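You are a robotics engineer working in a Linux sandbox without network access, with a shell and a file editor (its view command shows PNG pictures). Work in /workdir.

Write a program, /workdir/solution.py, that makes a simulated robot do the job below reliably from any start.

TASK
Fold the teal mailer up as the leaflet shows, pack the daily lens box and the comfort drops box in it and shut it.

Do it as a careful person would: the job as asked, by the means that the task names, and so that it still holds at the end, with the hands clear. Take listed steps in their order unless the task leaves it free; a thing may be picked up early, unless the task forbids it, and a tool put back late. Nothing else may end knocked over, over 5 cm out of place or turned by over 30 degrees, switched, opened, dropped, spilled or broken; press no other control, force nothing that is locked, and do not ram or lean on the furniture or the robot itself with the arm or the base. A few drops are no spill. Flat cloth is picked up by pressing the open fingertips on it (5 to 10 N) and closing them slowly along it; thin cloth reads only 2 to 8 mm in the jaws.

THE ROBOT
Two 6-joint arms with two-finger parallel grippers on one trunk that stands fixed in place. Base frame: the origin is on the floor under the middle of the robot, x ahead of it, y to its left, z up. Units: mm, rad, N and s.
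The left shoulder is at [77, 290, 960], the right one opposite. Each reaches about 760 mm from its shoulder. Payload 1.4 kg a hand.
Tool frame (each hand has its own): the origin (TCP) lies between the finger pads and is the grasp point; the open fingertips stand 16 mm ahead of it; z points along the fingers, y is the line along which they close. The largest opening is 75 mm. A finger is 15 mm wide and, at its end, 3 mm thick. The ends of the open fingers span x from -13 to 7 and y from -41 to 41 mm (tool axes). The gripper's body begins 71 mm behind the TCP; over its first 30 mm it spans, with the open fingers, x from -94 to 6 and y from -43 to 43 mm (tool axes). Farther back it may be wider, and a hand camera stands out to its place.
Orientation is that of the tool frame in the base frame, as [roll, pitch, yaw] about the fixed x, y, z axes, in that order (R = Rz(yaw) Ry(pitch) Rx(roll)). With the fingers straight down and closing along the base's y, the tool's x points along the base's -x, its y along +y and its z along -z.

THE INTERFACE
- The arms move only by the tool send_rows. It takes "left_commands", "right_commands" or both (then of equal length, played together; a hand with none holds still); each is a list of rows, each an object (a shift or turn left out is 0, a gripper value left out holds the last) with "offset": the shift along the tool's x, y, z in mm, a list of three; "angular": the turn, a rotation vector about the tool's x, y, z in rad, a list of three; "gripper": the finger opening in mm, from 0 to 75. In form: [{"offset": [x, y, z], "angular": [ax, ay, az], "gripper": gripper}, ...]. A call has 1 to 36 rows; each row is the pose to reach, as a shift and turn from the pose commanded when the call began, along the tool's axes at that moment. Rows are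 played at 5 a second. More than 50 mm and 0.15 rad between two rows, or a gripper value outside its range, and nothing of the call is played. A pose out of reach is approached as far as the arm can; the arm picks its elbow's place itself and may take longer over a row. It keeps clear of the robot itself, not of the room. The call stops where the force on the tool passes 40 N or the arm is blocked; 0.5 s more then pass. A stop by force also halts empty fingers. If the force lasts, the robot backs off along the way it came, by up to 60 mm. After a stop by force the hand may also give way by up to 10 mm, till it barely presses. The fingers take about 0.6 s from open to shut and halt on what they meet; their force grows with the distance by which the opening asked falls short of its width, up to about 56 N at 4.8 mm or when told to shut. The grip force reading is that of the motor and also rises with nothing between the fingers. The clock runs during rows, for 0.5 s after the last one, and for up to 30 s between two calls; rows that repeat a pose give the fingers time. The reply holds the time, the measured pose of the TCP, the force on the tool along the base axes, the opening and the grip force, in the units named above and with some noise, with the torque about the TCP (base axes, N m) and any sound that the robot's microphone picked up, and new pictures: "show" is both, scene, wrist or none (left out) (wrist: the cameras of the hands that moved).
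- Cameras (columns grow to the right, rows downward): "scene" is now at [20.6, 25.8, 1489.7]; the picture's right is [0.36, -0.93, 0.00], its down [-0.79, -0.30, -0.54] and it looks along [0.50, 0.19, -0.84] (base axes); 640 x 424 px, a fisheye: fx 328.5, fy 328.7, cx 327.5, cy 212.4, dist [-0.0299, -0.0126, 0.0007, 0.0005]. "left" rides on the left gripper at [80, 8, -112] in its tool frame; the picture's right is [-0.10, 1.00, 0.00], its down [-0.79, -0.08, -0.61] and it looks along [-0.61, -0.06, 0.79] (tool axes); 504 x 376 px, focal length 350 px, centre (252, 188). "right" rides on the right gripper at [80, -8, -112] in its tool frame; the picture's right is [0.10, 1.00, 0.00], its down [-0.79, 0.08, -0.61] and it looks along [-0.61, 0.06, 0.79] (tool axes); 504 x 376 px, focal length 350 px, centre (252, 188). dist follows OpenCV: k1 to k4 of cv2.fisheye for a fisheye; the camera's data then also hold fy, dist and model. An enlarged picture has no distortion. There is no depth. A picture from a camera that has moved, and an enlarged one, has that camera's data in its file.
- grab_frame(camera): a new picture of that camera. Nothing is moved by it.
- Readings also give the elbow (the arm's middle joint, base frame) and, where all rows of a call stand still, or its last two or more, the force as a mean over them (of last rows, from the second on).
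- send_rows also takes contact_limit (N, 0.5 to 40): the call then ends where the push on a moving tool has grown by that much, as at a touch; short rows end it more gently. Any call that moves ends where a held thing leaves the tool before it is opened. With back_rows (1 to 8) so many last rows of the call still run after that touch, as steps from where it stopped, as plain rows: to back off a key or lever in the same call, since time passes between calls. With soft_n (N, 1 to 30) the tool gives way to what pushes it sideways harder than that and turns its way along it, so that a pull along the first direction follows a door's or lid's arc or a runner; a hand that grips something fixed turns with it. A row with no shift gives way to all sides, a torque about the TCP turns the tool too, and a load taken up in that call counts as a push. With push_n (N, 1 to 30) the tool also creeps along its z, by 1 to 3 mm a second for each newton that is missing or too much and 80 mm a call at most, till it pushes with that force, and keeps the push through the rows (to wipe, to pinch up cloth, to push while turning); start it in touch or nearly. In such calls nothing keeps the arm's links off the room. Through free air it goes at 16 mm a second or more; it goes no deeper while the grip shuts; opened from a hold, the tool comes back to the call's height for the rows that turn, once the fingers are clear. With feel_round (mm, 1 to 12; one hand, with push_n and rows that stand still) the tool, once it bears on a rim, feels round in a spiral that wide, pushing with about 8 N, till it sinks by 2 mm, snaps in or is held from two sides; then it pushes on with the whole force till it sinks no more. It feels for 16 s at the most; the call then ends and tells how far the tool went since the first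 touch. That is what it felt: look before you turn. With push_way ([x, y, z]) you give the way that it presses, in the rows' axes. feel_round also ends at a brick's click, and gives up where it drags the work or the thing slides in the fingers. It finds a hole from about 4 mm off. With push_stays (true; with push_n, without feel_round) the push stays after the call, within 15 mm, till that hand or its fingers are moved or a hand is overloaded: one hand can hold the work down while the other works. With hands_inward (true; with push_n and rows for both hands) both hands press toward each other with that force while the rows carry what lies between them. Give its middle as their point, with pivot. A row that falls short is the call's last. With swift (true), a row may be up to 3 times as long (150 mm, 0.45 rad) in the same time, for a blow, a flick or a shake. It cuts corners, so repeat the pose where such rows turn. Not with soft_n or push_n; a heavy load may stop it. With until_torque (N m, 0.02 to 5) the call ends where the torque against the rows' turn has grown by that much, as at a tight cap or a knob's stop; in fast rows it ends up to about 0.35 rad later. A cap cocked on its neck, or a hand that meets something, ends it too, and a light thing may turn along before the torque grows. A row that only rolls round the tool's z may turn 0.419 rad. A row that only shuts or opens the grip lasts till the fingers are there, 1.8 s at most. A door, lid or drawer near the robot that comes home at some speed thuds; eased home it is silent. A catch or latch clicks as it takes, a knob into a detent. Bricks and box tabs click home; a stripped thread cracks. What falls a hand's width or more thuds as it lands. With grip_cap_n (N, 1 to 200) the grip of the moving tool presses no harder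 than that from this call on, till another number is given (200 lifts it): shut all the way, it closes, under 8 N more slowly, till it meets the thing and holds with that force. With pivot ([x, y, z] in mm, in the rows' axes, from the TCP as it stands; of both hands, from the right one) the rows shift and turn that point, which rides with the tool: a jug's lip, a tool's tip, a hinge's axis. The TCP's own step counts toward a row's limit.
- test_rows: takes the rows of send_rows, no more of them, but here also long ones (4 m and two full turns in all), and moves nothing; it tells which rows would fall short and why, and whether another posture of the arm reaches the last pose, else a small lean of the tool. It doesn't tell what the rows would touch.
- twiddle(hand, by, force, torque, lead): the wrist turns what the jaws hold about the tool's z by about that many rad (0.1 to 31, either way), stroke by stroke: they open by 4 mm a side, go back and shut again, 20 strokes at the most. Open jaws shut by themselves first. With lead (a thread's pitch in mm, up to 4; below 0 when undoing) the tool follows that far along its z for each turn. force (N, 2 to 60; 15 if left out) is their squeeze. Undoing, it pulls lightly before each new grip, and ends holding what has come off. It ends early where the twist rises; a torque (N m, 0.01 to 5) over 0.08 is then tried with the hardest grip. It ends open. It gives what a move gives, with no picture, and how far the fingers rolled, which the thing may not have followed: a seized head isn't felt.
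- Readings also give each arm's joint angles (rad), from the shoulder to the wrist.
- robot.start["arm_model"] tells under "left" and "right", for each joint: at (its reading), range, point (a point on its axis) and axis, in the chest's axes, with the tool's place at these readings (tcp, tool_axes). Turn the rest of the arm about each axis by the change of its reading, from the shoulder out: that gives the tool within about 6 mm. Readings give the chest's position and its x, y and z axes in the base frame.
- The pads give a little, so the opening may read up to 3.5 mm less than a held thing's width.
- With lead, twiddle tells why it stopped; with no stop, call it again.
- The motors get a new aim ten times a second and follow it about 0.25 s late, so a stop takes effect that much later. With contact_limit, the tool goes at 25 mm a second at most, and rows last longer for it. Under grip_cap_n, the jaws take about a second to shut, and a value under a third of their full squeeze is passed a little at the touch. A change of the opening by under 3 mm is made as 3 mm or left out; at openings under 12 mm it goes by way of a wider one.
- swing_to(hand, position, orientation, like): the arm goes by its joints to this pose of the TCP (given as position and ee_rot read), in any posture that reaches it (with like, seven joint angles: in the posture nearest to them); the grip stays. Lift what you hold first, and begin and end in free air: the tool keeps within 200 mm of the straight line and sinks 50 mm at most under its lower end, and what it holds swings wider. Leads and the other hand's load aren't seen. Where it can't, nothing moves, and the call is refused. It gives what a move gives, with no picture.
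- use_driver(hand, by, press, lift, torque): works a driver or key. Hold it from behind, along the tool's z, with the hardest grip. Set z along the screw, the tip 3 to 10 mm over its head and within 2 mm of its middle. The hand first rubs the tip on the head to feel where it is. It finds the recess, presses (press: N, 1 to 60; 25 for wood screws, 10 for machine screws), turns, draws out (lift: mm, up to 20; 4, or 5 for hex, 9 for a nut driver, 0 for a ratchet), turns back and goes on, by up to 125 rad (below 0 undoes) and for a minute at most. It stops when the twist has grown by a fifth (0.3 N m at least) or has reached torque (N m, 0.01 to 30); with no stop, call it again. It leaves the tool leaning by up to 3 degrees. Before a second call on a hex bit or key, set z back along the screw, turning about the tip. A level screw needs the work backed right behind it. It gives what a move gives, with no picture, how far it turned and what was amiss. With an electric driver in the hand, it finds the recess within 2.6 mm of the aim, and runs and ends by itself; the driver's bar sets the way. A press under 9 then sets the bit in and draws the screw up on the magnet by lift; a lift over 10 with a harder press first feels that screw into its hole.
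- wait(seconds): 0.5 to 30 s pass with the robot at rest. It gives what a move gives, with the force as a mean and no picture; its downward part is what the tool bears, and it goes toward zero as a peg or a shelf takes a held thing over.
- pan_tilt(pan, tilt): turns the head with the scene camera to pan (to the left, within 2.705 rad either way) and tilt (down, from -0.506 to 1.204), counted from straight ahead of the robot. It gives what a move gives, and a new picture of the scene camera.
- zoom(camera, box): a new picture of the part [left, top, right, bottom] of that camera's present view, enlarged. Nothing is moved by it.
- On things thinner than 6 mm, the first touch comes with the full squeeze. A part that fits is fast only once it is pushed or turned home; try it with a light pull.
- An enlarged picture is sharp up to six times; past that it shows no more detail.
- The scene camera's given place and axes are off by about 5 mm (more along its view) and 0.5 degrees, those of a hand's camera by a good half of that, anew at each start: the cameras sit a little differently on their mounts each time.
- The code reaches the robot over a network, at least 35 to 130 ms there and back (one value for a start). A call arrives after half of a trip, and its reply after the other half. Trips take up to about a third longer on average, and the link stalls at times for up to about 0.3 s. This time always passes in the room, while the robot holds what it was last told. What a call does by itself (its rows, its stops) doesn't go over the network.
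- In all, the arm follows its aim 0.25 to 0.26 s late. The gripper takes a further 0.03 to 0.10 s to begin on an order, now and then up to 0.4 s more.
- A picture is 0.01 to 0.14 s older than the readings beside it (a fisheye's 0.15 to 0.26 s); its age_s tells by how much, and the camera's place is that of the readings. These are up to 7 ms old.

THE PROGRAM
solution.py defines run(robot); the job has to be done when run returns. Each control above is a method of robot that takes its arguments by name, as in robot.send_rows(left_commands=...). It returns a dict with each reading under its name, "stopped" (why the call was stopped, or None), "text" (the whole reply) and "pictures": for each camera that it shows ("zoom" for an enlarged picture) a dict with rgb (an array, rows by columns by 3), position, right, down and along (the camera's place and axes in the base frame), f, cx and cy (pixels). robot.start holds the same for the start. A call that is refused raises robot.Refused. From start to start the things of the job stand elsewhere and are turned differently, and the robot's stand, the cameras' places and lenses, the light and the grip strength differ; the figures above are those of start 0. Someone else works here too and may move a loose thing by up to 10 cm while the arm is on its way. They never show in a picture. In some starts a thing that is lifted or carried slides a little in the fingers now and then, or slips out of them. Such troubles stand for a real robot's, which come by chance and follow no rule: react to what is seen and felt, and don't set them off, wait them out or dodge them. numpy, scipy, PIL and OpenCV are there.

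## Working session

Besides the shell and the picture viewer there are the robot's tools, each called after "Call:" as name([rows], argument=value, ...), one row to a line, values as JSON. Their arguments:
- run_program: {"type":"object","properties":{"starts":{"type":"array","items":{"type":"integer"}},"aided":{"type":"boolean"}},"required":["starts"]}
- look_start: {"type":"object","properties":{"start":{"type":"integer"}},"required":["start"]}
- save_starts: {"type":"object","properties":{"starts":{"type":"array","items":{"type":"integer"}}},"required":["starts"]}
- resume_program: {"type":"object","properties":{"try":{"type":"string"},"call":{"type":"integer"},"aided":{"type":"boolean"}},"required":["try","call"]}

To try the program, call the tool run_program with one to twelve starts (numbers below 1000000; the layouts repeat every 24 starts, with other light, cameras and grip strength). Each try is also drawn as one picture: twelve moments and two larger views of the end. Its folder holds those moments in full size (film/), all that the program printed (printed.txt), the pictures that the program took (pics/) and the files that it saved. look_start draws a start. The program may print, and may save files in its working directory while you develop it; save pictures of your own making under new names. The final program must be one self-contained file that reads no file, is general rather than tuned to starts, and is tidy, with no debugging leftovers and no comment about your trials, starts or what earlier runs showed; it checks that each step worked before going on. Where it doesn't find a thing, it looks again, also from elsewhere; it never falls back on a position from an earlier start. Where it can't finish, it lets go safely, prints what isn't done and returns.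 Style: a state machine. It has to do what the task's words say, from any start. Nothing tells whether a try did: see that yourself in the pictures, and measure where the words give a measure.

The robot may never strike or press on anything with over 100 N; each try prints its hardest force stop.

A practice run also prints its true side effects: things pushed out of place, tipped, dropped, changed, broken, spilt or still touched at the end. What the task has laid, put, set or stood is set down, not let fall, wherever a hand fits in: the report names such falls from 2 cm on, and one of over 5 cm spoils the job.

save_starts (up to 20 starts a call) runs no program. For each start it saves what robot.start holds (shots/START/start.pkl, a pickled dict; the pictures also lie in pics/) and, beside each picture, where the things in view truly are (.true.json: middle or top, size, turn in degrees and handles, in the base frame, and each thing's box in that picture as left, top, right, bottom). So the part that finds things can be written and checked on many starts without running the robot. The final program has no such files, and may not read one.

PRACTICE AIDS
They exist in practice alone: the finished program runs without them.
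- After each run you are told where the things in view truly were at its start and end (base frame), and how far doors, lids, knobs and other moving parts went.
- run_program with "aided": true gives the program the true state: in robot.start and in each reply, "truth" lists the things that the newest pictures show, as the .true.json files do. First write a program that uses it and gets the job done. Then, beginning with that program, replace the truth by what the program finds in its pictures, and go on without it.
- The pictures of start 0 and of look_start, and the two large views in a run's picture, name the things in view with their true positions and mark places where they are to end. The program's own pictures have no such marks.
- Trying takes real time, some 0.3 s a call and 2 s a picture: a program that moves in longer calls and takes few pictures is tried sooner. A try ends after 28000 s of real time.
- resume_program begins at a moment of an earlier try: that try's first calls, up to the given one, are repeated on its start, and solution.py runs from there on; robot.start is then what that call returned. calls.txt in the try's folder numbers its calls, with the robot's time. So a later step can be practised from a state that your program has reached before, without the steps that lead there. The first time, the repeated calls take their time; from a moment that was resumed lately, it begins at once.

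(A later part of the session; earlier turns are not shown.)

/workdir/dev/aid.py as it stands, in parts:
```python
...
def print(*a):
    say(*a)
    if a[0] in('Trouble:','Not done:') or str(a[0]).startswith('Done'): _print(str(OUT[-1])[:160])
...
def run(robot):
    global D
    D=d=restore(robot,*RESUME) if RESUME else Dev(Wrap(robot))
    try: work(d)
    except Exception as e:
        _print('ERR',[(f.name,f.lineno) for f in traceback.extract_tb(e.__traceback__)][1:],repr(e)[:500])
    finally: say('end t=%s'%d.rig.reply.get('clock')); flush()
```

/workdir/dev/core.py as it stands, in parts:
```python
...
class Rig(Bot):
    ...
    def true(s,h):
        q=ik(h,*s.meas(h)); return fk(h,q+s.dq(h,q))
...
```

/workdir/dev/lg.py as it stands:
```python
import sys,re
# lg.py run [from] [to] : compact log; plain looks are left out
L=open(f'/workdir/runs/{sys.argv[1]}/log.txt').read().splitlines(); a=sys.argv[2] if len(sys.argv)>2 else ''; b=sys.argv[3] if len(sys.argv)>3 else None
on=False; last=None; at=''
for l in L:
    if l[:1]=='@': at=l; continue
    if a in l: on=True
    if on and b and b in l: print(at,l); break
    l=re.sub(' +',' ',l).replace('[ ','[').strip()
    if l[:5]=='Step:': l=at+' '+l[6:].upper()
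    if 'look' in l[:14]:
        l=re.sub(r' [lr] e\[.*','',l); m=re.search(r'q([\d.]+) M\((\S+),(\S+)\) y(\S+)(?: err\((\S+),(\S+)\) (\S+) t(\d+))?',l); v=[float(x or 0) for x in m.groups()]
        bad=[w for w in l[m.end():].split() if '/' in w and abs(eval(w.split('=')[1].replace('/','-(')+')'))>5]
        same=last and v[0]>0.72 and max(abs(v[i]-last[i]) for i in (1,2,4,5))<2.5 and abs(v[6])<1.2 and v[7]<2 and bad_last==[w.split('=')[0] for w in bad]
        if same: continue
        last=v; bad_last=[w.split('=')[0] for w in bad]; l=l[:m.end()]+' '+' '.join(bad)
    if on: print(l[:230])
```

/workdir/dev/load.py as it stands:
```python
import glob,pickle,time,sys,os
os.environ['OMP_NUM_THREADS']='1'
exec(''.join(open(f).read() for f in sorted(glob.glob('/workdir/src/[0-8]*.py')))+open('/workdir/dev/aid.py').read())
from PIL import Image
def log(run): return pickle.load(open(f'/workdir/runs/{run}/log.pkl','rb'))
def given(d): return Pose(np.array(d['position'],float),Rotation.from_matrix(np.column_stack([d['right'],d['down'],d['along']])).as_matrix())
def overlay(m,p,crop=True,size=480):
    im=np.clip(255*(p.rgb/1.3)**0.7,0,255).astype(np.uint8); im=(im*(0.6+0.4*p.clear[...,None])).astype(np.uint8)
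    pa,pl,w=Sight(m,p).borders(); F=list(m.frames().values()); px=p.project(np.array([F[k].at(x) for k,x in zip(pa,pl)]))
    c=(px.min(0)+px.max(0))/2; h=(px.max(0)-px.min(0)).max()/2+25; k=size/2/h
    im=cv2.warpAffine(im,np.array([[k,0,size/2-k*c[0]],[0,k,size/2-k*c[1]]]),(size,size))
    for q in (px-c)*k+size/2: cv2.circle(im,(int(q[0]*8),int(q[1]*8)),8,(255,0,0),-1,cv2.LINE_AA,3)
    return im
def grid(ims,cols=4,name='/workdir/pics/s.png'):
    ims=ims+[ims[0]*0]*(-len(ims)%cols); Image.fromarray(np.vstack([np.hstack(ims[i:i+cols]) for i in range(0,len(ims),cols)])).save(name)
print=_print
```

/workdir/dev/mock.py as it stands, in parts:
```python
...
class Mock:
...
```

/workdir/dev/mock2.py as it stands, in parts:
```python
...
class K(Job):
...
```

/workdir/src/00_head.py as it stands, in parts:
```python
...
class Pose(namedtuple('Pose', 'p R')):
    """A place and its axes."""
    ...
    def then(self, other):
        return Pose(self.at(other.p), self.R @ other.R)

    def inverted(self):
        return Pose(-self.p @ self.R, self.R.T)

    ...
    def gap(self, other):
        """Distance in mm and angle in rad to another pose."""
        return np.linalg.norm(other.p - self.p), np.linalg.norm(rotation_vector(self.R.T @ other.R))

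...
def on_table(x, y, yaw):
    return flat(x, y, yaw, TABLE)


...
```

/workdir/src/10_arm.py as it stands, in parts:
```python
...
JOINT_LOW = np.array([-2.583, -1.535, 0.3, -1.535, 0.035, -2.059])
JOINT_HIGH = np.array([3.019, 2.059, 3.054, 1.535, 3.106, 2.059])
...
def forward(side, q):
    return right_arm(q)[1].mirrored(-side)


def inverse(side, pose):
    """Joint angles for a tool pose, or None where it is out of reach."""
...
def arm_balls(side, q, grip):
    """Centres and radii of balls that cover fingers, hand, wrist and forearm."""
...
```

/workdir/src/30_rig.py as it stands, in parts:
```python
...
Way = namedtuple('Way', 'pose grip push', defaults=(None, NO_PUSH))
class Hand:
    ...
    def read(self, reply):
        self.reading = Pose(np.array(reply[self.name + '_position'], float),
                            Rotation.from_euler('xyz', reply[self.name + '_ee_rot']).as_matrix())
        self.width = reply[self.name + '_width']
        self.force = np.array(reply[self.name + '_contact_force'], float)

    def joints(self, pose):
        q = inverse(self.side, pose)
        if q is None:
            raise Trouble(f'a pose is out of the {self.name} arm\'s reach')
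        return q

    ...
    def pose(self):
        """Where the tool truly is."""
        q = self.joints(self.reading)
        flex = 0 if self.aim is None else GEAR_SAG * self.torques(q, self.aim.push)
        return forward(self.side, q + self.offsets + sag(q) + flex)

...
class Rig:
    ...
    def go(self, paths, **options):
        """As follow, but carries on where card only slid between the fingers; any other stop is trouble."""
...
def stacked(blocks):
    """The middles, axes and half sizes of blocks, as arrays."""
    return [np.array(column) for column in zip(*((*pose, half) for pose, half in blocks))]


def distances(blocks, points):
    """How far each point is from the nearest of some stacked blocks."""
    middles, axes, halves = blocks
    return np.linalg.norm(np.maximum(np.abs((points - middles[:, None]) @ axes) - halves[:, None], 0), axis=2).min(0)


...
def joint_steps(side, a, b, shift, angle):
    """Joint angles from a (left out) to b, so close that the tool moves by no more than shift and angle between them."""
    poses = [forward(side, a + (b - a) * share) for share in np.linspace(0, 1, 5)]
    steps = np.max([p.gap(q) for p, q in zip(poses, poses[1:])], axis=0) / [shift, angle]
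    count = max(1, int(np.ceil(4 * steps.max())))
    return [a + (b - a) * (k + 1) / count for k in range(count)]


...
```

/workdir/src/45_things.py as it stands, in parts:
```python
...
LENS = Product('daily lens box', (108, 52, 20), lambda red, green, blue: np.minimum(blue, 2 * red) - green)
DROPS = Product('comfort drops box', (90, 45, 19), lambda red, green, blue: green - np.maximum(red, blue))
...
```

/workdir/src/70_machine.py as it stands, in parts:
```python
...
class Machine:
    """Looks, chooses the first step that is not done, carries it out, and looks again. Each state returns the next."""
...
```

```bash
cd /workdir; ls shots; python3 - <<'E'
import json,glob
for n in range(12):
    fs=glob.glob(f'/workdir/shots/{n}/pics/*.true.json'); T={}
    for f in fs:
        d=json.load(open(f)); d=d.get('things',d) if isinstance(d,dict) else d
        for t in d:
            if 'now' not in t: T[t['name']]=t
    print(n,[(k[:9],[round(x) for x in (t.get('centre') or t.get('middle') or t.get('top'))],round(t.get('yaw',0))) for k,t in T.items()])
    if n==0: print({k:t.get('size') for k,t in T.items()})
E
python3 dev/lg.py 064_start5 '' | cut -c1-220 | sed -n 1,75p
```

```text
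0
1
10
11
2
3
4
5
6
7
8
9
0 [('teal mail', [461, -58, 741], -86), ('daily len', [450, 282, 750], 140), ('teal mail', [465, -57, 743], -86), ('comfort d', [468, -362, 749], -164), ('mailing b', [617, -518, 770], 155)]
{'teal mailer': [176.0, 108.0, 3.0], 'daily lens box': [108.0, 52.0, 20.0], 'teal mailer inside': [132.0, 81.0], 'comfort drops box': [90.0, 45.0, 19.0], 'mailing box': [200.0, 140.0, 60.0]}
1 [('teal mail', [483, -112, 741], -118), ('daily len', [498, 208, 750], 85), ('teal mail', [487, -114, 743], -118), ('comfort d', [438, -487, 749], -11), ('orange t-', [652, 337, 768], 0)]
2 [('teal mail', [457, 23, 741], -94), ('daily len', [405, 359, 750], 152), ('teal mail', [461, 22, 743], -94), ('comfort d', [406, -357, 749], 90)]
3 [('teal mail', [421, -84, 741], -86), ('daily len', [383, 257, 750], -1), ('teal mail', [425, -84, 743], -86), ('comfort d', [427, -413, 749], 107)]
4 [('teal mail', [429, -5, 741], -88), ('daily len', [433, 316, 750], 20), ('teal mail', [433, -5, 743], -88), ('comfort d', [380, -301, 749], 22)]
5 [('teal mail', [431, 53, 741], -85), ('daily len', [380, 353, 750], 109), ('teal mail', [435, 53, 743], -85), ('comfort d', [424, -321, 749], -175)]
6 [('teal mail', [476, 39, 741], -75), ('daily len', [433, 411, 750], 13), ('teal mail', [480, 40, 743], -75), ('comfort d', [473, -291, 749], -51)]
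7 [('teal mail', [460, -26, 741], -102), ('daily len', [481, 321, 750], 100), ('teal mail', [463, -27, 743], -102), ('comfort d', [492, -336, 749], 144)]
8 [('teal mail', [415, -24, 741], -80), ('daily len', [404, 331, 750], -46), ('teal mail', [419, -24, 743], -80), ('comfort d', [390, -366, 749], -41)]
9 [('teal mail', [433, 83, 741], -88), ('daily len', [435, 349, 750], 10), ('teal mail', [437, 83, 743], -88), ('comfort d', [412, -283, 749], -123)]
10 [('teal mail', [473, -134, 741], -86), ('daily len', [481, 179, 750], -64), ('teal mail', [477, -134, 743], -86), ('comfort d', [479, -438, 749], -124)]
11 [('teal mail', [413, 138, 741], -85), ('daily len', [445, 401, 750], 125), ('teal mail', [417, 139, 743], -85), ('comfort d', [424, -233, 749], -119)]
@1 [0] t=1.1 SURVEY THE TABLE
[1] look q0.88 M(433,49) y5 err(2,-4) 0.2 t0 
cal 18 [[4, -10, -4, -33, -8, -70], [-3, -5, -11, -11, 6, -39]]
[5] look q0.89 M(437,51) y5 err(6,-2) -0.1 t0 
[7] find daily (388,351) y109 true (380,353,750) y109 t0
[8] find comfo (427,-322) y-176 true (424,-321,749) y-175 t0
@131 [9] t=109.2 LAY THE DAILY LENS BOX ASIDE
[12] find daily (388,354) y109 true (380,353,750) y109 t0
[14] grip [0.3 -0.1] y180 true [-2 -8 11] t0 l e[0 0 -1] F[-1 0 3] w51.1
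[15] grip [0.1 -0. ] y180 true [-3 -9 11] t0 l e[2 -1 0] F[-1 -1 -3] w51.1
[16] grip [0.5 0.5] y180 true [-8 -3 10] t1 l e[-2 -1 0] F[-1 0 0] w51.1
. down l e[3 0 -1] F[0 1 2] w51.1
[18] find daily (350,432) y180 true (342,434,750) y-180 t0
@177 [20] t=143.4 RAISE THE BACK WALL
[22] look q0.93 M(359,52) y1 err(6,-1) -0.8 t0 
[23] look q0.95 M(335,50) y-0 err(6,-2) -0.2 t0 
[26] tipped: M(322,52,773) y0 t20 front=-3 | l e[-1 0 1] F[-2 -2 2] w74.8 r e[1 0 -2] F[-2 -1 4] w0.0 P[0 0 -3]
[27] look q0.79 M(329,47) y-2 err(6,-1) -1.6 t13 
[28] rolled: M(326,48,741) y-2 t0 Lw=10 back=103 lid=6 | l e[3 2 -1] F[4 1 -1] w30.6 r e[0 0 -1] F[-1 -2 25] w0.0 P[0 0 -15]
[29] look q0.95 M(331,47) y-2 err(6,-1) 0.2 t0 Lw=0/10
@257 [32] t=219.7 BRING THE MAILER WITHIN REACH
[33] look q0.93 M(331,47) y-2 err(6,-1) 0.1 t0 
[34] look q0.94 M(377,48) y-2 err(5,-2) -0.7 t0 
[36] look q0.95 M(379,49) y-1 err(6,-1) -0.5 t0 Lw=0/10
@287 [39] t=247.1 RAISE THE FRONT WALL
[41] tipped: M(389,50,779) y-1 t43 Lw=10 back=43 | l e[0 0 -1] F[1 -1 12] w0.0 P[0 0 -6]
. pinched l e[0 0 -1] F[1 0 10] w0.0 P[0 0 -6] r e[2 1 2] F[0 -1 1] w2.1
[42] bent: M(379,49,741) y-1 t0 Lw=10 back=40 front=90 | l e[0 1 1] F[0 -1 -2] w0.0 r e[4 1 0] F[-2 -1 5] w2.1 P[0 0 -6]
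@329 [46] t=294.4 FOLD THE FRONT WALL UP
[47] look q0.91 M(378,47) y-2 err(5,-2) 0.1 t0 
[48] hooked: M(373,49,741) y-2 t0 back=41 front=47 | l e[-1 0 0] F[-2 1 1] w74.8 r e[1 0 -1] F[-1 -2 26] w0.0 P[0 0 -21]
[49] over: M(373,49,741) y-2 t0 Lfe=-28 Rfe=-28 back=41 front=147 | l e[-4 1 -2] F[-8 0 10] w30.4 P[3 0 -8] r e[-1 -1 -5] F[2 0 28] w0.0 P[-3 0 -25]
[50] look q0.98 M(378,47) y-2 err(5,-2) 0.0 t0 Lw=0/10
@392 [53] t=359.5 FOLD THE BACK WALL UP
[55] over: M(373,49,742) y-2 t0 Lbe=-2 Lfe=-13 Lw=10 Rfe=-13 front=87 lid=14 | l e[-4 0 1] F[2 2 27] w75.0 P[0 0 -16] r e[3 0 3] F[0 -2 4] w0.0
@426 [59] t=408.5 FOLD THE LEFT EARS IN
. pinched r e[-1 1 0] F[0 0 0] w2.1
[61] look q0.89 M(378,47) y-2 err(6,-2) -0.1 t0 
[62] over: M(372,49,742) y-2 t0 Lbe=145 Lfe=-13 Lw=10 Rfe=-13 back=66 front=86 | l e[2 0 1] F[0 0 1] w0.0 P[1 -2 -1] r e[-3 -1 -2] F[0 -1 25] w2.1 P[0 0 -20]
[63] over: M(372,49,742) y-2 t0 Lbe=85 Lfe=152 Rfe=-13 back=66 front=86 | l e[0 0 -1] F[2 1 -1] w0.0 P[-1 0 0] r e[-3 -1 -2] F[0 -1 24] w2.1 P[0 0 -20]
[64] look q0.96 M(379,49) y-2 err(5,-1) -0.1 t0 Lw=0/10
@513 [67] t=498.9 FOLD THE RIGHT EARS IN
. pinched l e[0 -1 1] F[1 0 -1] w2.3
[70] over: M(376,50,742) y-1 t0 Lbe=85 Lfe=89 Rbe=142 Rfe=-13 back=62 front=86 | l e[1 2 0] F[0 0 23] w2.3 P[0 0 -20] r e[2 0 1] F[0 0 0] w0.0 P[4 3 -4]
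[71] over: M(376,50,742) y-2 t0 Lbe=85 Lfe=89 Rbe=66 Rfe=153 back=52 front=86 | l e[1 2 0] F[0 -1 23] w2.3 P[0 0 -20] r e[-3 -1 -2] F[2 0 -1] w0.0 P[-1 1 -1]
[72] look q0.97 M(385,47) y-2 err(5,-1) -0.2 t0 Lw=0/10
@600 [75] t=588.0 FOLD THE RIGHT EARS IN
. pinched l e[1 -1 0] F[-1 0 1] w2.3
[77] look q0.97 M(389,46) y-2 err(6,-2) -0.2 t0 Lw=0/10
[78] over: M(384,48,742) y-2 t0 Lbe=85 Lfe=89 Rbe=129 Rfe=113 back=35 front=86 | l e[2 2 -1] F[-1 0 23] w2.3 P[0 0 -20] r e[2 -1 1] F[1 2 -2] w0.0 P[3 2 -2]
[81] find comfo (372,-320) y178 true (368,-319,749) y178 t0
@659 [82] t=645.7 FOLD THE RIGHT EARS IN
. pinched l e[0 0 -1] F[-1 1 1] w2.3
[85] over: M(384,61,741) y3 t0 Lbe=85 Lfe=88 Rbe=120 Rfe=90 Rw=78 back=92 front=88 | l e[-5 10 -3] F[-2 2 28] w2.3 P[0 0 -20] r e[10 -10 3] F[3 -14 7] w0.0 P[-1 6 -3]
[86] look q0.91 M(390,57) y1 err(6,-1) -0.0 t0 Lw=0/10
@716 [89] t=702.2 ROLL THE LEFT SIDE WALL IN
[90] look q0.96 M(390,57) y1 err(6,-1) -0.1 t0 Rw=0/44
. pinched r e[2 2 2] F[-2 0 0] w2.3
[91] under: M(385,56,805) y1 t19 Lbe=85 Lfe=88 Rbe=83 Rfe=90 back=53 front=53 | l e[-2 0 0] F[2 3 -2] w0.0 r e[2 1 1] F[2 1 -2] w2.3
[92] look q0.75 M(394,55) y0 err(6,-2) -0.7 t0 Lo=0/12 Lt=0/7 Li=0/6
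[93] 90: M(388,57,742) y1 t0 Lbe=86 Lfe=89 Li=5 Lo=86 Lt=5 Lw=10 Rbe=83 Rfe=90 back=52 front=86 | l e[0 0 -1] F[0 1 -1] w0.0 P[1 -1 -1] r e[1 0 -2] F[-2 -2 29] w2.3 P[0 0 -20]
[94] 180: M(388,57,741) y1 t0 Lbe=94 Lfe=94 Li=56 Lo=91 Lt=44 Lw=10 Rbe=83 Rfe=90 back=53 front=86 | l e[0 4 -1] F[-2 3 9] w46.2 P[-1 0 -3] r e[2 0 -2] F[-1 -2 29] w2.3 P[0 0 -20]
[95] look q0.89 M(394,55) y0 err(5,-1) -0.7 t0 Lfe=89/96 Lbe=86/94 Lo=106/91 Lt=66/44 Li=28/57 Lw=0/10
. pinched l e[0 3 -1] F[-1 2 5] w46.5 P[-1 0 -3] r e[2 1 1] F[1 2 0] w2.1
[96] held: M(386,55,741) y0 t0 Lbe=90 Lfe=90 Li=52 Lo=90 Lt=50 Rbe=90 Rfe=90 Rw=9 back=92 | l e[-1 1 -2] F[1 1 4] w46.5 P[-1 0 -3] r e[-2 -2 -2] F[-8 -2 26] w2.1 P[0 0 -16]
[97] look q0.78 M(392,53) y-0 err(6,-2) -0.4 t0 Lo=106/90 Lt=67/50 Li=29/52 Rbe=84/90 Rw=0/9
[98] 215: M(386,55,741) y0 t0 Lbe=90 Lfe=90 Li=73 Lo=90 Lt=58 Lw=5 Rbe=90 Rfe=90 Rw=9 back=91 | l e[-2 0 -3] F[-1 0 0] w43.7 P[1 1 -2] r e[-2 -2 -2] F[-7 -2 26] w2.1 P[0 0 -16]
[99] 250: M(387,55,741) y0 t0 Lbe=90 Lfe=90 Li=97 Lo=90 Lt=58 Lw=5 Rbe=90 Rfe=90 Rw=9 back=91 | l e[-3 -2 -2] F[-1 -2 3] w29.9 r e[-2 -2 -2] F[-7 -2 27] w2.1 P[0 0 -16]
[100] shut: M(387,55,741) y0 t0 Lbe=90 Lfe=90 Li=118 Lo=90 Lt=61 Lw=5 Rbe=90 Rfe=90 Rw=9 back=91 | l e[1 0 -2] F[-2 2 5] w8.3 r e[-2 -2 -3] F[-4 -2 28] w2.1 P[0 0 -16]
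STOP stopped in row 3 (left hand): the force on the tool passed its limit a
from [('roll_side_wall', 1639), ('seat_tabs', 1616), ('move', 489), ('go', 486)]
Trouble: a move was stopped: stopped in row 3 (left hand): the force on the tool passed its limit at 43 N (the readings are from after the stop); the commanded pose is now the measured one
at l e[0 0 0] F[-9 3 23] w9.2 r e[0 0 0] F[-5 -1 15] w2.1
[101] trouble: M(385,55,741) y1 t0 Lbe=90 Lfe=90 Li=109 Lo=90 Lt=71 Lw=5 Rbe=91 Rfe=90 Rw=9 back=91 | l e[0 0 0] F[-9 3 23] w9.2 r e[0 0 0] F[-5 -1 15] w2.1
[102] look q0.39 M(416,40) y4 err(32,-15) 0.1 t0 front=65/86 Lbe=64/85 Lo=81/52 Rw=0/17
```

```bash
cd /workdir; cat > dev/audit.py <<'E'
# records the poses of each op in the mailer's frame, then evaluates joint margins and carton clearance
import sys; ARGS=sys.argv[1:]; sys.argv=sys.argv[:1]
exec(open('/workdir/dev/mock2.py').read())
def record(force_side,lid=-21,y=0):
    REC=[]; global J,W
    W={}; m=Mock(0); J=K(m); J.E=250; J.M=on_table(440,y,0); J.P={LENS:on_table(350,y+400,0),DROPS:on_table(350,y-400,0)}; J.C=[(on_table(800,0,0),[50,700,300])]
    J.roomier_side=lambda f: force_side
    ex=J.expect
    def expect(a): ex({k:(lid if k=='lid' and v==-16 else v) for k,v in a.items()})
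    J.expect=expect
    fo=J.rig.follow
    def follow(paths,**kw):
        st=[f.name for f in traceback.extract_stack()]; ops=[n for n in st if n in dir(Job) and n!='work']
        if J.bench is not None and 'park' not in ops and 'take_stock' not in ops:
            for h,p in paths.items():
                for w in (p[-1:] if 'travel' in ops else p): REC.append((ops[0],ops[1] if len(ops)>1 and ops[1] not in('travel','hover','lift') else '',h.side,J.mailer.pose.inverted().then(w.pose),h.grip if w.grip is None else w.grip))
        return fo(paths,**kw)
    J.rig.follow=follow
    def tr(hand,pose,blocks,grip=None): 
        g=hand.grip if grip is None else grip
        J.rig.go({hand:[Way(forward(hand.side,q),g) for q in joint_steps(hand.side,hand.joints(hand.aim.pose),hand.joints(pose),39,0.11)]})
    J.rig.travel=tr
    o=io.StringIO()
    with contextlib.redirect_stdout(o): Machine(J).run()
    print([l for l in o.getvalue().splitlines() if l[:4]!='Step'])
    return REC
if __name__=='__main__':
    R=record(1,y=1)+record(-1,y=-1)
    pickle.dump([(a,b,c,tuple(p),g) for a,b,c,p,g in R],open('/workdir/dev/rec.pkl','wb')); print(len(R))
E
time python3 dev/audit.py
cat > dev/audit2.py <<'E'
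exec(open('/workdir/dev/load.py').read())
import collections
R=[(a,b,c,Pose(*p),g) for a,b,c,p,g in pickle.load(open('/workdir/dev/rec.pkl','rb'))]
G=collections.defaultdict(list)
for a,b,c,p,g in R:
    if not any(p.gap(q)[0]<4 and p.gap(q)[1]<0.04 for q,_ in G[a,b,c]): G[a,b,c].append((p,g))
def reach(side,pose):
    "joint margin, and how much further out the wrist could go (mm)"
    q=inverse(side,pose)
    return -1 if q is None else min((q-JOINT_LOW).min(),(JOINT_HIGH-q).min())
if __name__=='__main__':
  cases=[(x,y,w) for x in (370,385,400) for y in (-50,0,50) for w in (0,)]+[(385,50,-5),(385,50,5)]
  print(' '*40,' '.join('%d,%d,%d'%c for c in cases))
  for (a,b,c),P in G.items():
    if c<0 and (a,b,1) in G or a in('raise_back_wall','bring_to_bench'): continue
    row=[min(reach(c,on_table(*k).then(p)) for p,g in P) for k in cases]
    if min(row)<0.2: print('%-40s'%f'{a} {b} {c}',' '.join('%8.2f'%r for r in row))
E
python3 dev/audit2.py
```

```text
['Done: the mailer is folded, packed and shut.']
['Done: the mailer is folded, packed and shut.']
2088
                                         370,-50,0 370,0,0 370,50,0 385,-50,0 385,0,0 385,50,0 400,-50,0 400,0,0 400,50,0 385,50,-5 385,50,5
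crease_back_wall  1                          0.46     0.45     0.22     0.46     0.36    -1.00     0.30    -1.00    -1.00    -1.00     0.40
crease_ears  1                               0.21     0.16     0.15     0.27     0.22     0.21     0.33     0.28     0.23     0.07     0.12
pack pack 1                                  0.28     0.44     0.54     0.22     0.40     0.51     0.14     0.36     0.47     0.51     0.50
crease_wing  1                               0.36     0.34     0.21     0.36     0.34     0.15     0.35     0.34     0.07    -1.00     0.33
crease_tuck  1                              -1.00     0.16     0.11    -1.00     0.17     0.06    -1.00     0.18    -1.00    -1.00     0.18
crease_tuck pinch 1                         -1.00     0.17     0.26    -1.00     0.18     0.20    -1.00     0.19     0.14    -1.00     0.27
real	0m7.819s
user	0m7.930s
sys	0m0.056s
```

```bash
cd /workdir; python3 - <<'E'
import json,glob
for n in (1,):
    for f in glob.glob(f'/workdir/shots/{n}/pics/*.true.json'):
        d=json.load(open(f)); d=d.get('things',d) if isinstance(d,dict) else d
        for t in d:
            if 'shirt' in t['name']: print(t)
E
cat > dev/audit3.py <<'E'
exec(open('/workdir/dev/audit2.py').read().split("if __name__=='__main__':\n  cases")[0])
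CART={0:(617,-518,155),2:(677,-362,5),3:(631,-524,-49),4:(706,-389,-43),5:(610,-316,124),6:(704,-350,-115),7:(730,-428,172),8:(668,-415,-157),9:(596,-371,-45),10:(741,-543,21),11:(644,-346,11)}
MY={0:-58,2:23,3:-84,4:-5,5:53,6:39,7:-26,8:-24,9:83,10:-134,11:138}
def balls(P,side,M):
    B=[arm_balls(side,inverse(side,M.then(p)),g) for p,g in P if inverse(side,M.then(p)) is not None]
    return np.vstack([b[0] for b in B]),np.concatenate([b[1] for b in B])
print(' '*36,' '.join('%4d'%n for n in CART))
for (a,b,c),P in G.items():
    if c>0 or a in('bring_to_bench','pack'): continue
    row=[]
    for n,k in CART.items():
        C,r=balls(P,c,on_table(330 if a=='raise_back_wall' else 390,np.clip(MY[n],-50,50),0))
        row.append((distances(stacked([(on_table(*k),[100,70,60])]),C)-r).min())
    C,r=balls(P,c,on_table(390,0,0)); low=C[:,2]-r<805
    ext=[(-C[low&(C[:,0]+r>x),1]+r[low&(C[:,0]+r>x)]).max(initial=0) for x in (480,520,560,600)]
    if min(row)<70: print('%-36s'%f'{a} {b} {c}',' '.join('%4d'%r for r in row),'| low extent',np.round(ext))
E
python3 dev/audit3.py
```

```text
{'name': 'orange t-shirt', 'centre': [652.0, 337.0, 768.0], 'corners': [[561.0, 415.0, 753.0], [636.0, 226.0, 751.0], [768.0, 289.0, 747.0], [657.0, 437.0, 778.0]], 'top_z': 813.0, 'own_corners': [[589.0, 355.0, 742.0], [618.0, 268.0, 742.0], [648.0, 241.0, 741.0], [608.0, 419.0, 741.0]], 'lies_open': 0.2, 'neck': [752.0, 316.0, 742.0], 'box': [102, 297, 182, 376]}
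{'name': 'orange t-shirt', 'centre': [652.0, 337.0, 768.0], 'corners': [[561.0, 415.0, 753.0], [636.0, 226.0, 751.0], [768.0, 289.0, 747.0], [657.0, 437.0, 778.0]], 'top_z': 813.0, 'own_corners': [[589.0, 355.0, 742.0], [618.0, 268.0, 742.0], [648.0, 241.0, 741.0], [608.0, 419.0, 741.0]], 'lies_open': 0.2, 'neck': [752.0, 316.0, 742.0]}
{'name': 'orange t-shirt', 'centre': [652.0, 337.0, 768.0], 'corners': [[561.0, 415.0, 753.0], [636.0, 226.0, 751.0], [768.0, 289.0, 747.0], [657.0, 437.0, 778.0]], 'top_z': 813.0, 'own_corners': [[589.0, 355.0, 742.0], [618.0, 268.0, 742.0], [648.0, 241.0, 741.0], [608.0, 419.0, 741.0]], 'lies_open': 0.2, 'neck': [752.0, 316.0, 742.0], 'box': [168, 250, 291, 357]}
                                        0    2    3    4    5    6    7    8    9   10   11
raise_back_wall  -1                    24   41   39   49    5   92   66   33   24  118   25 | low extent [305. 305. 305. 305.]
crease_back_wall hold_down -1          80   88  101  108   44  154  146   78   66  182   69 | low extent [0. 0. 0. 0.]
crease_back_wall  -1                   80   39  101   27    1   39   96   78   28  170   41 | low extent [278. 278. 278. 278.]
crease_ears  -1                        77   69   82   80   50  106   83   76   65  169   73 | low extent [248. 244. 208.   0.]
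roll_side_wall raise_flat_side -1      47   85   43   95   36  119  139   62   22  145   54 | low extent [0. 0. 0. 0.]
shut_lid swing_lid -1                 117   86  110   80   47   95   91   97   68  207   99 | low extent [174. 173. 169.   0.]
shut_lid  -1                          117   86  110   80   47   95   91   97   68  207   99 | low extent [174. 173. 169.   0.]Traceback (most recent call last):
  File "/workdir/dev/audit3.py", line 12, in <module>
    C,r=balls(P,c,on_table(330 if a=='raise_back_wall' else 390,np.clip(MY[n],-50,50),0))
        ~~~~~^^^^^^^^^^^^^^^^^^^^^^^^^^^^^^^^^^^^^^^^^^^^^^^^^^^^^^^^^^^^^^^^^^^^^^^^^^^^
  File "/workdir/dev/audit3.py", line 6, in balls
    return np.vstack([b[0] for b in B]),np.concatenate([b[1] for b in B])
           ~~~~~~~~~^^^^^^^^^^^^^^^^^^^
    return _nx.concatenate(arrs, 0, dtype=dtype, casting=casting)
           ~~~~~~~~~~~~~~~^^^^^^^^^^^^^^^^^^^^^^^^^^^^^^^^^^^^^^^
ValueError: need at least one array to concatenate
```

View /workdir/runs/064_start5/film.png

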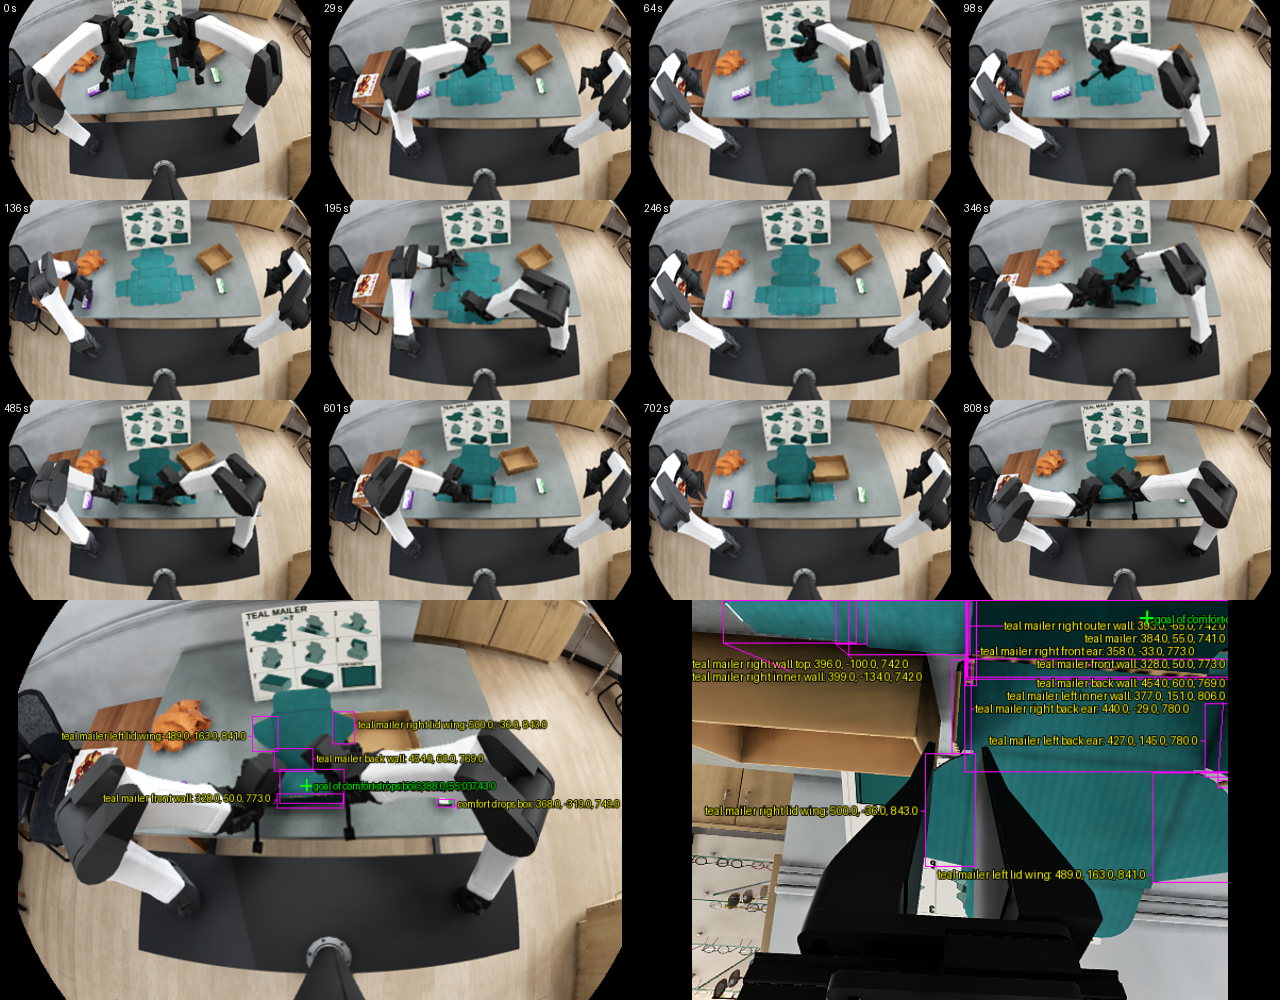

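```bash
cd /workdir; for r in runs/064_start* runs/060_start*; do echo == $r; grep -E "250:|shut:|pressed:|STOP|SOUND" $r/log.txt | grep -v "lid=[5-9]" | sed -E 's/M\([^)]*\) //; s/ (Lbe|Lfe|Rbe|Rfe|Lw|Rw)=[-0-9]+//g; s/ +/ /g; s/\[ /[/g' | cut -c1-170 | head -14; done 2>&1 | head -120
```

```text
== runs/064_start10
 [89] 250: y-2 t0 Li=53 Lo=90 back=91 front=86 | l e[-3 -4 0] F[-2 -2 4] w30.2 r e[2 0 0] F[-4 -1 24] w2.2 P[0 0 -16]
 [90] shut: y-2 t0 Li=111 Lo=90 back=91 front=86 | l e[2 -1 1] F[-1 1 4] w8.3 r e[2 -1 0] F[-4 -2 22] w2.2 P[0 0 -16]
 SOUND ['heard: click, click']
 [91] pressed: y-1 t0 Li=100 Lo=90 back=91 front=87 | l e[-4 -5 -4] F[1 0 19] w9.4 P[0 0 -8] r e[2 0 0] F[-4 -2 24] w2.2 P[0 0 -16]
 [108] 250: y-1 t0 Li=99 Lo=90 Lt=81 Ri=55 Ro=90 Rt=99 back=90 front=86 | l e[0 2 -1] F[-1 1 26] w2.2 P[0 0 -20] r e[-3 2 -1] F[-1 2 2] w29.9
 [109] shut: y0 t0 Li=99 Lo=90 Lt=81 Ri=111 Ro=90 Rt=69 back=90 front=86 | l e[0 3 -2] F[-2 1 27] w2.2 P[0 0 -20] r e[2 0 1] F[-3 -1 9] w8.3
 SOUND ['heard: click, click']
 [110] pressed: y0 t2 Li=99 Lo=90 Lt=81 Ri=100 Ro=90 Rt=80 back=90 front=88 | l e[0 3 -2] F[0 1 26] w2.2 P[0 0 -20] r e[-1 4 -1] F[-1 -2 17] w9.4 P[0 0 -8]
 STOP stopped in row 1 (right hand): the held thing left the tool; the comma
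== runs/064_start2
 [96] 250: y-2 t0 Li=54 Lo=90 Lt=99 back=91 | l e[-3 -4 -1] F[-1 -1 3] w29.9 r e[-3 -3 -4] F[-5 -2 24] w2.2 P[0 0 -16]
 [97] shut: y-3 t0 Li=84 Lo=90 Lt=82 back=91 | l e[1 -6 2] F[-8 7 11] w19.8 r e[-2 -4 -4] F[-4 -2 24] w2.2 P[0 0 -16]
 [98] shut: y-3 t0 Li=111 Lo=90 Lt=69 back=91 | l e[1 -1 2] F[-1 0 4] w8.3 r e[-2 -4 -4] F[-4 0 24] w2.2 P[0 0 -16]
 SOUND ['heard: click, click']
 [99] pressed: y0 t0 Li=99 Lo=90 back=91 front=87 | l e[-7 -1 -5] F[1 -4 22] w9.4 P[0 0 -8] r e[-3 -3 -3] F[-4 -2 24] w2.2 P[0 0 -16]
 [110] 250: y-2 t0 Li=97 Lo=90 Lt=82 Ri=54 Ro=90 Rt=99 back=90 front=87 | l e[-3 4 -2] F[0 2 25] w2.2 P[0 0 -20] r e[-1 4 -2] F[-2 1 2] w30.2
 [111] shut: y-2 t0 Li=97 Lo=90 Lt=82 Ri=105 Ro=90 Rt=75 back=89 front=87 | l e[-3 5 -2] F[-1 0 24] w2.2 P[0 0 -20] r e[1 1 1] F[-1 0 6] w8.6
 SOUND ['heard: click, click']
 [112] pressed: y-2 t2 Li=97 Lo=90 Lt=82 Ri=100 Ro=90 Rt=80 back=89 front=89 | l e[-2 4 -2] F[0 1 25] w2.2 P[0 0 -20] r e[-1 2 -1] F[-2 -1 19] w9.0 P[0 0 -8]
== runs/064_start4
 [97] 250: y-1 t0 Li=54 Lo=90 Lt=99 back=90 | l e[-2 -4 0] F[-1 -2 3] w30.4 r e[-1 0 1] F[-5 -1 24] w2.1 P[0 0 -16]
 [98] shut: y-2 t0 Li=106 Lo=90 Lt=74 back=88 | l e[2 0 1] F[0 -1 4] w8.4 r e[-1 -1 1] F[-3 -1 23] w2.1 P[0 0 -16]
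 SOUND ['heard: click, click']
 [99] pressed: y0 t0 Li=100 Lo=90 Lt=80 back=88 | l e[-6 -1 -4] F[1 0 5] w9.4 r e[0 0 1] F[-3 -1 21] w2.1 P[0 0 -16]
 [115] 250: y1 t0 Li=98 Lo=90 Lt=81 Ri=53 Ro=90 Rt=99 back=88 front=87 | l e[0 2 -2] F[-2 2 29] w2.1 P[0 0 -20] r e[-2 3 0] F[-1 2 3] w29.8
 [116] shut: y1 t0 Li=98 Lo=90 Lt=81 Ri=110 Ro=90 Rt=70 back=87 front=87 | l e[0 2 -2] F[-1 1 28] w2.1 P[0 0 -20] r e[3 1 2] F[1 1 3] w8.4
 SOUND ['heard: click, click']
 [117] pressed: y1 t2 Li=98 Lo=90 Lt=81 Ri=100 Ro=90 Rt=80 back=89 front=89 | l e[1 2 -2] F[-2 1 27] w2.1 P[0 0 -20] r e[0 4 0] F[0 -1 18] w9.2 P[0 0 -8]
 STOP stopped in row 2 (right hand): the held thing left the tool; the comma
== runs/064_start5
 [99] 250: y0 t0 Li=97 Lo=90 Lt=58 back=91 | l e[-3 -2 -2] F[-1 -2 3] w29.9 r e[-2 -2 -2] F[-7 -2 27] w2.1 P[0 0 -16]
 [100] shut: y0 t0 Li=118 Lo=90 Lt=61 back=91 | l e[1 0 -2] F[-2 2 5] w8.3 r e[-2 -2 -3] F[-4 -2 28] w2.1 P[0 0 -16]
 STOP stopped in row 3 (left hand): the force on the tool passed its limit a
== runs/064_start6
 [78] 250: y0 t0 Li=55 Lo=90 Lt=98 back=90 front=87 | l e[-1 -3 0] F[-1 -2 3] w29.9 r e[-1 1 -2] F[-5 -1 24] w2.0 P[0 0 -16]
 [79] shut: y0 t0 Li=104 Lo=90 Lt=76 back=89 | l e[2 0 1] F[-1 0 2] w8.5 r e[1 0 -2] F[-4 -2 24] w2.0 P[0 0 -16]
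 SOUND ['heard: click, click']
 [80] pressed: y2 t0 Li=100 Lo=90 Lt=80 back=89 | l e[-6 -2 -5] F[2 0 3] w9.4 r e[1 1 -1] F[-5 -1 23] w2.0 P[0 0 -16]
 [91] 250: y-3 t0 Li=98 Lo=90 Lt=81 Ri=57 Ro=90 back=89 front=88 | l e[-4 2 -2] F[-1 -1 25] w2.2 P[0 0 -20] r e[-2 4 -1] F[-1 1 3] w27.7
 [92] shut: y-2 t0 Li=98 Lo=90 Lt=81 Ri=108 Ro=90 Rt=72 back=87 front=87 | l e[-4 3 -2] F[-1 0 24] w2.2 P[0 0 -20] r e[3 2 2] F[-1 -1 7] w8.5
 SOUND ['heard: click, click']
 [93] pressed: y-2 t2 Li=98 Lo=90 Lt=81 Ri=99 Ro=90 back=89 front=90 | l e[-3 3 -2] F[-1 1 25] w2.2 P[0 0 -20] r e[0 5 2] F[-2 -1 24] w9.2 P[0 0 -8]
== runs/064_start7
 [99] 250: y-4 t0 Li=55 Lo=90 Lt=98 back=89 | l e[-3 -3 0] F[-1 -2 4] w30.4 r e[-3 0 -1] F[-6 -1 24] w2.0 P[0 0 -16]
 [100] shut: y-4 t0 Li=109 Lo=90 Lt=71 back=87 | l e[1 -1 1] F[-3 2 6] w8.2 r e[-1 -1 0] F[-5 -1 23] w2.0 P[0 0 -16]
 SOUND ['heard: click, click']
 [101] pressed: y-3 t0 Li=100 Lo=90 back=88 front=86 | l e[-5 -2 -4] F[4 -2 2] w9.2 r e[-1 0 0] F[-4 0 23] w2.0 P[0 0 -16]
 [118] 250: y1 t0 Li=99 Lo=90 Lt=81 Ri=55 Ro=90 Rt=99 back=88 front=87 | l e[0 1 -1] F[-1 -1 25] w2.3 P[0 0 -20] r e[-2 3 -1] F[-2 2 3] w29.7
 [119] shut: y1 t0 Li=99 Lo=90 Lt=81 Ri=111 Ro=90 Rt=70 back=86 front=86 | l e[1 1 -1] F[0 0 24] w2.3 P[0 0 -20] r e[2 1 1] F[-2 0 6] w8.2
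 SOUND ['heard: click, click']
 [120] pressed: y1 t3 Li=99 Lo=90 Lt=81 Ri=99 Ro=90 Rt=81 back=89 front=90 | l e[1 1 -1] F[-1 0 25] w2.0 P[0 0 -20] r e[0 4 2] F[-4 -2 22] w9.2 P[0 0 -8]
 STOP stopped in row 1 (right hand): the held thing left the tool; the comma
 STOP stopped in row 1 (right hand): the held thing left the tool; the comma
 STOP stopped in row 2 (right hand): the held thing left the tool; the comma
== runs/064_start8
 [98] 250: y-4 t0 Li=54 Lo=90 Lt=99 back=90 | l e[-2 -4 0] F[-1 -2 3] w30.0 r e[-3 -3 -2] F[-5 -2 24] w2.1 P[0 0 -16]
 [99] shut: y-4 t0 Li=106 Lo=90 Lt=74 back=88 | l e[2 -2 2] F[-2 0 4] w8.4 r e[-1 -3 -2] F[-4 -2 23] w2.1 P[0 0 -16]
 SOUND ['heard: click, click']
 [100] pressed: y-3 t0 Li=99 Lo=90 Lt=81 back=88 | l e[-5 -5 -3] F[5 -4 14] w9.2 P[0 0 -8] r e[-1 -3 -2] F[-4 -2 22] w2.1 P[0 0 -16]
 [116] 250: y0 t0 Li=98 Lo=90 Lt=81 Ri=56 Ro=90 Rt=99 back=88 front=87 | l e[-2 3 -2] F[-1 0 26] w2.1 P[0 0 -20] r e[-3 2 -1] F[-2 2 3] w29.4
 [117] shut: y0 t0 Li=98 Lo=90 Lt=81 Ri=110 Ro=90 Rt=70 back=86 front=87 | l e[-1 3 -2] F[-1 0 23] w2.1 P[0 0 -20] r e[3 1 2] F[-2 -1 6] w8.4
 SOUND ['heard: click, click']
 [118] pressed: y0 t2 Li=98 Lo=90 Lt=81 Ri=100 Ro=90 back=89 front=89 | l e[-1 3 -2] F[-1 -1 24] w2.1 P[0 0 -20] r e[1 3 1] F[-3 -2 19] w9.2 P[0 0 -8]
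== runs/064_start9
 [96] 250: y0 t0 Li=54 Lo=90 Lt=99 back=91 | l e[-2 -3 0] F[-2 -2 3] w30.3 r e[-3 -2 -4] F[-5 -2 24] w2.1 P[0 0 -16]
 [97] shut: y-1 t0 Li=104 Lo=90 Lt=76 back=89 | l e[2 -1 1] F[-2 2 1] w8.6 r e[-2 -2 -3] F[-3 -2 23] w2.1 P[0 0 -16]
 SOUND ['heard: click, click']
 [98] pressed: y1 t0 Li=100 Lo=90 Lt=80 back=89 | l e[-4 -3 -3] F[-5 1 20] w9.4 P[0 0 -8] r e[-2 -2 -3] F[-4 0 21] w2.1 P[0 0 -16]
 [114] 250: y2 t0 Li=99 Lo=90 Lt=81 Ri=54 Ro=90 Rt=98 back=88 front=87 | l e[-2 5 -3] F[-2 2 29] w2.2 P[0 0 -20] r e[-2 5 0] F[-1 2 3] w29.8
 [115] shut: y2 t0 Li=99 Lo=90 Lt=81 Ri=111 Ro=90 Rt=69 back=86 front=87 | l e[-1 5 -3] F[-1 2 28] w2.2 P[0 0 -20] r e[2 2 2] F[-4 -2 6] w8.5
 SOUND ['heard: click, click']
 [116] pressed: y2 t1 Li=99 Lo=90 Lt=81 Ri=100 Ro=90 Rt=80 back=88 front=88 | l e[-1 5 -3] F[0 1 28] w2.2 P[0 0 -20] r e[-1 5 0] F[0 0 20] w9.2 P[0 0 -8]
 STOP stopped in row 2 (left hand): the held thing left the tool; the comman
 STOP stopped in row 1 (left hand): the held thing left the tool; the comman
== runs/060_start0
 STOP stopped in row 5 (left hand): the held thing left the tool; the comman
 [86] 250: y-4 t0 Li=108 Lo=89 Lt=45 back=64 front=92 | l e[1 -2 3] F[-4 3 8] w29.1 r e[18 -1 11] F[1 1 32] w2.1 P[0 0 -14]
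 [87] shut: y-4 t0 Li=125 Lo=90 Lt=52 back=64 front=92 | l e[2 0 4] F[-6 3 14] w10.2 r e[17 0 11] F[-1 -1 33] w2.1 P[0 0 -14]
 [88] pressed: y-4 t0 Li=110 Lo=89 Lt=44 back=65 front=92 | l e[0 -10 6] F[-15 3 33] w31.2 P[0 0 -8] r e[18 0 11] F[2 -1 28] w2.1 P[0 0 -14]
 STOP stopped in row 6 (left hand): the held thing left the tool; the comman
 STOP stopped in row 3 (right hand): the force on the tool passed its limit 
 STOP stopped in row 5 (left hand): the held thing left the tool; the comman
 [103] 250: y-10 t0 Li=85 Lo=8 Lt=81 back=66 front=93 | l e[-1 4 -1] F[0 0 3] w30.0 r e[15 -5 10] F[-2 -8 30] w2.1 P[0 0 -14]
 [104] shut: y-10 t0 Li=100 Lo=6 Lt=79 back=66 front=92 | l e[-2 -1 -1] F[1 -2 4] w2.1 r e[15 -4 10] F[-1 -7 33] w2.1 P[0 0 -14]
 [105] pressed: y-10 t0 Li=101 Lo=8 Lt=78 back=66 front=92 | l e[-3 -3 1] F[-9 8 32] w2.4 P[0 0 -8] r e[15 -3 10] F[3 -7 28] w2.1 P[0 0 -14]
== runs/060_start1
 STOP stopped in row 5 (left hand): the held thing left the tool; the comman
 [85] 250: y-1 t0 Li=104 Lo=89 Lt=46 back=66 front=92 | l e[1 -2 2] F[-3 -1 8] w30.4 r e[14 1 10] F[-3 -2 35] w2.1 P[0 0 -14]
 [86] shut: y-2 t0 Li=120 Lo=90 Lt=54 back=66 front=92 | l e[2 -1 4] F[-5 3 10] w12.0 r e[14 1 10] F[-2 -2 38] w2.1 P[0 0 -14]
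 [87] shut: y-2 t0 Li=118 Lo=90 Lt=51 back=66 front=92 | l e[4 -3 6] F[-5 2 12] w16.2 r e[14 1 10] F[-3 -2 39] w2.1 P[0 0 -14]
 STOP stopped in row 1 (right hand): the force on the tool passed its limit 
 [102] 250: y-5 t0 Li=68 Lo=45 Lt=54 back=68 | l e[34 0 30] F[-2 5 18] w30.7 r e[16 -1 14] F[3 -2 21] w2.1 P[0 0 -14]
 [103] shut: y-6 t0 Li=65 Lo=38 Lt=57 back=67 | l e[41 -8 40] F[-6 4 23] w1.7 r e[17 -1 14] F[2 -2 22] w2.1 P[0 0 -14]
 [104] pressed: y-3 t0 Li=72 Lo=42 Lt=51 back=67 | l e[31 -13 39] F[-9 6 31] w3.8 P[0 0 -8] r e[16 0 14] F[1 -1 22] w2.1 P[0 0 -14]
== runs/060_start11
 [105] 250: y-2 t0 Li=103 Lo=89 Lt=47 back=68 front=91 | l e[1 -3 4] F[-11 2 19] w31.6 r e[14 1 10] F[-4 -3 33] w2.0 P[0 0 -14]
 [106] shut: y-3 t0 Li=125 Lo=90 Lt=54 back=68 front=91 | l e[6 0 5] F[-8 5 15] w8.4 r e[14 1 10] F[-4 -4 33] w2.0 P[0 0 -14]
 [107] pressed: y-3 t0 Li=109 Lo=89 Lt=41 back=68 front=90 | l e[3 -11 6] F[-12 1 32] w32.5 P[0 0 -8] r e[15 2 10] F[-2 -2 30] w2.0 P[0 0 -14]
 STOP stopped in row 7 (left hand): the held thing left the tool; the comman
== runs/060_start3
 STOP stopped in row 5 (left hand): the held thing left the tool; the comman
 STOP stopped in row 4 (right hand): the force on the tool passed its limit 
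 [111] 250: y-5 t0 Li=-27 Lo=22 Lt=150 back=67 | l e[3 24 11] F[-17 3 33] w33.6 r e[17 2 12] F[0 -5 23] w2.1 P[0 0 -14]
 STOP stopped in row 3 (left hand): the force on the tool passed its limit a
```

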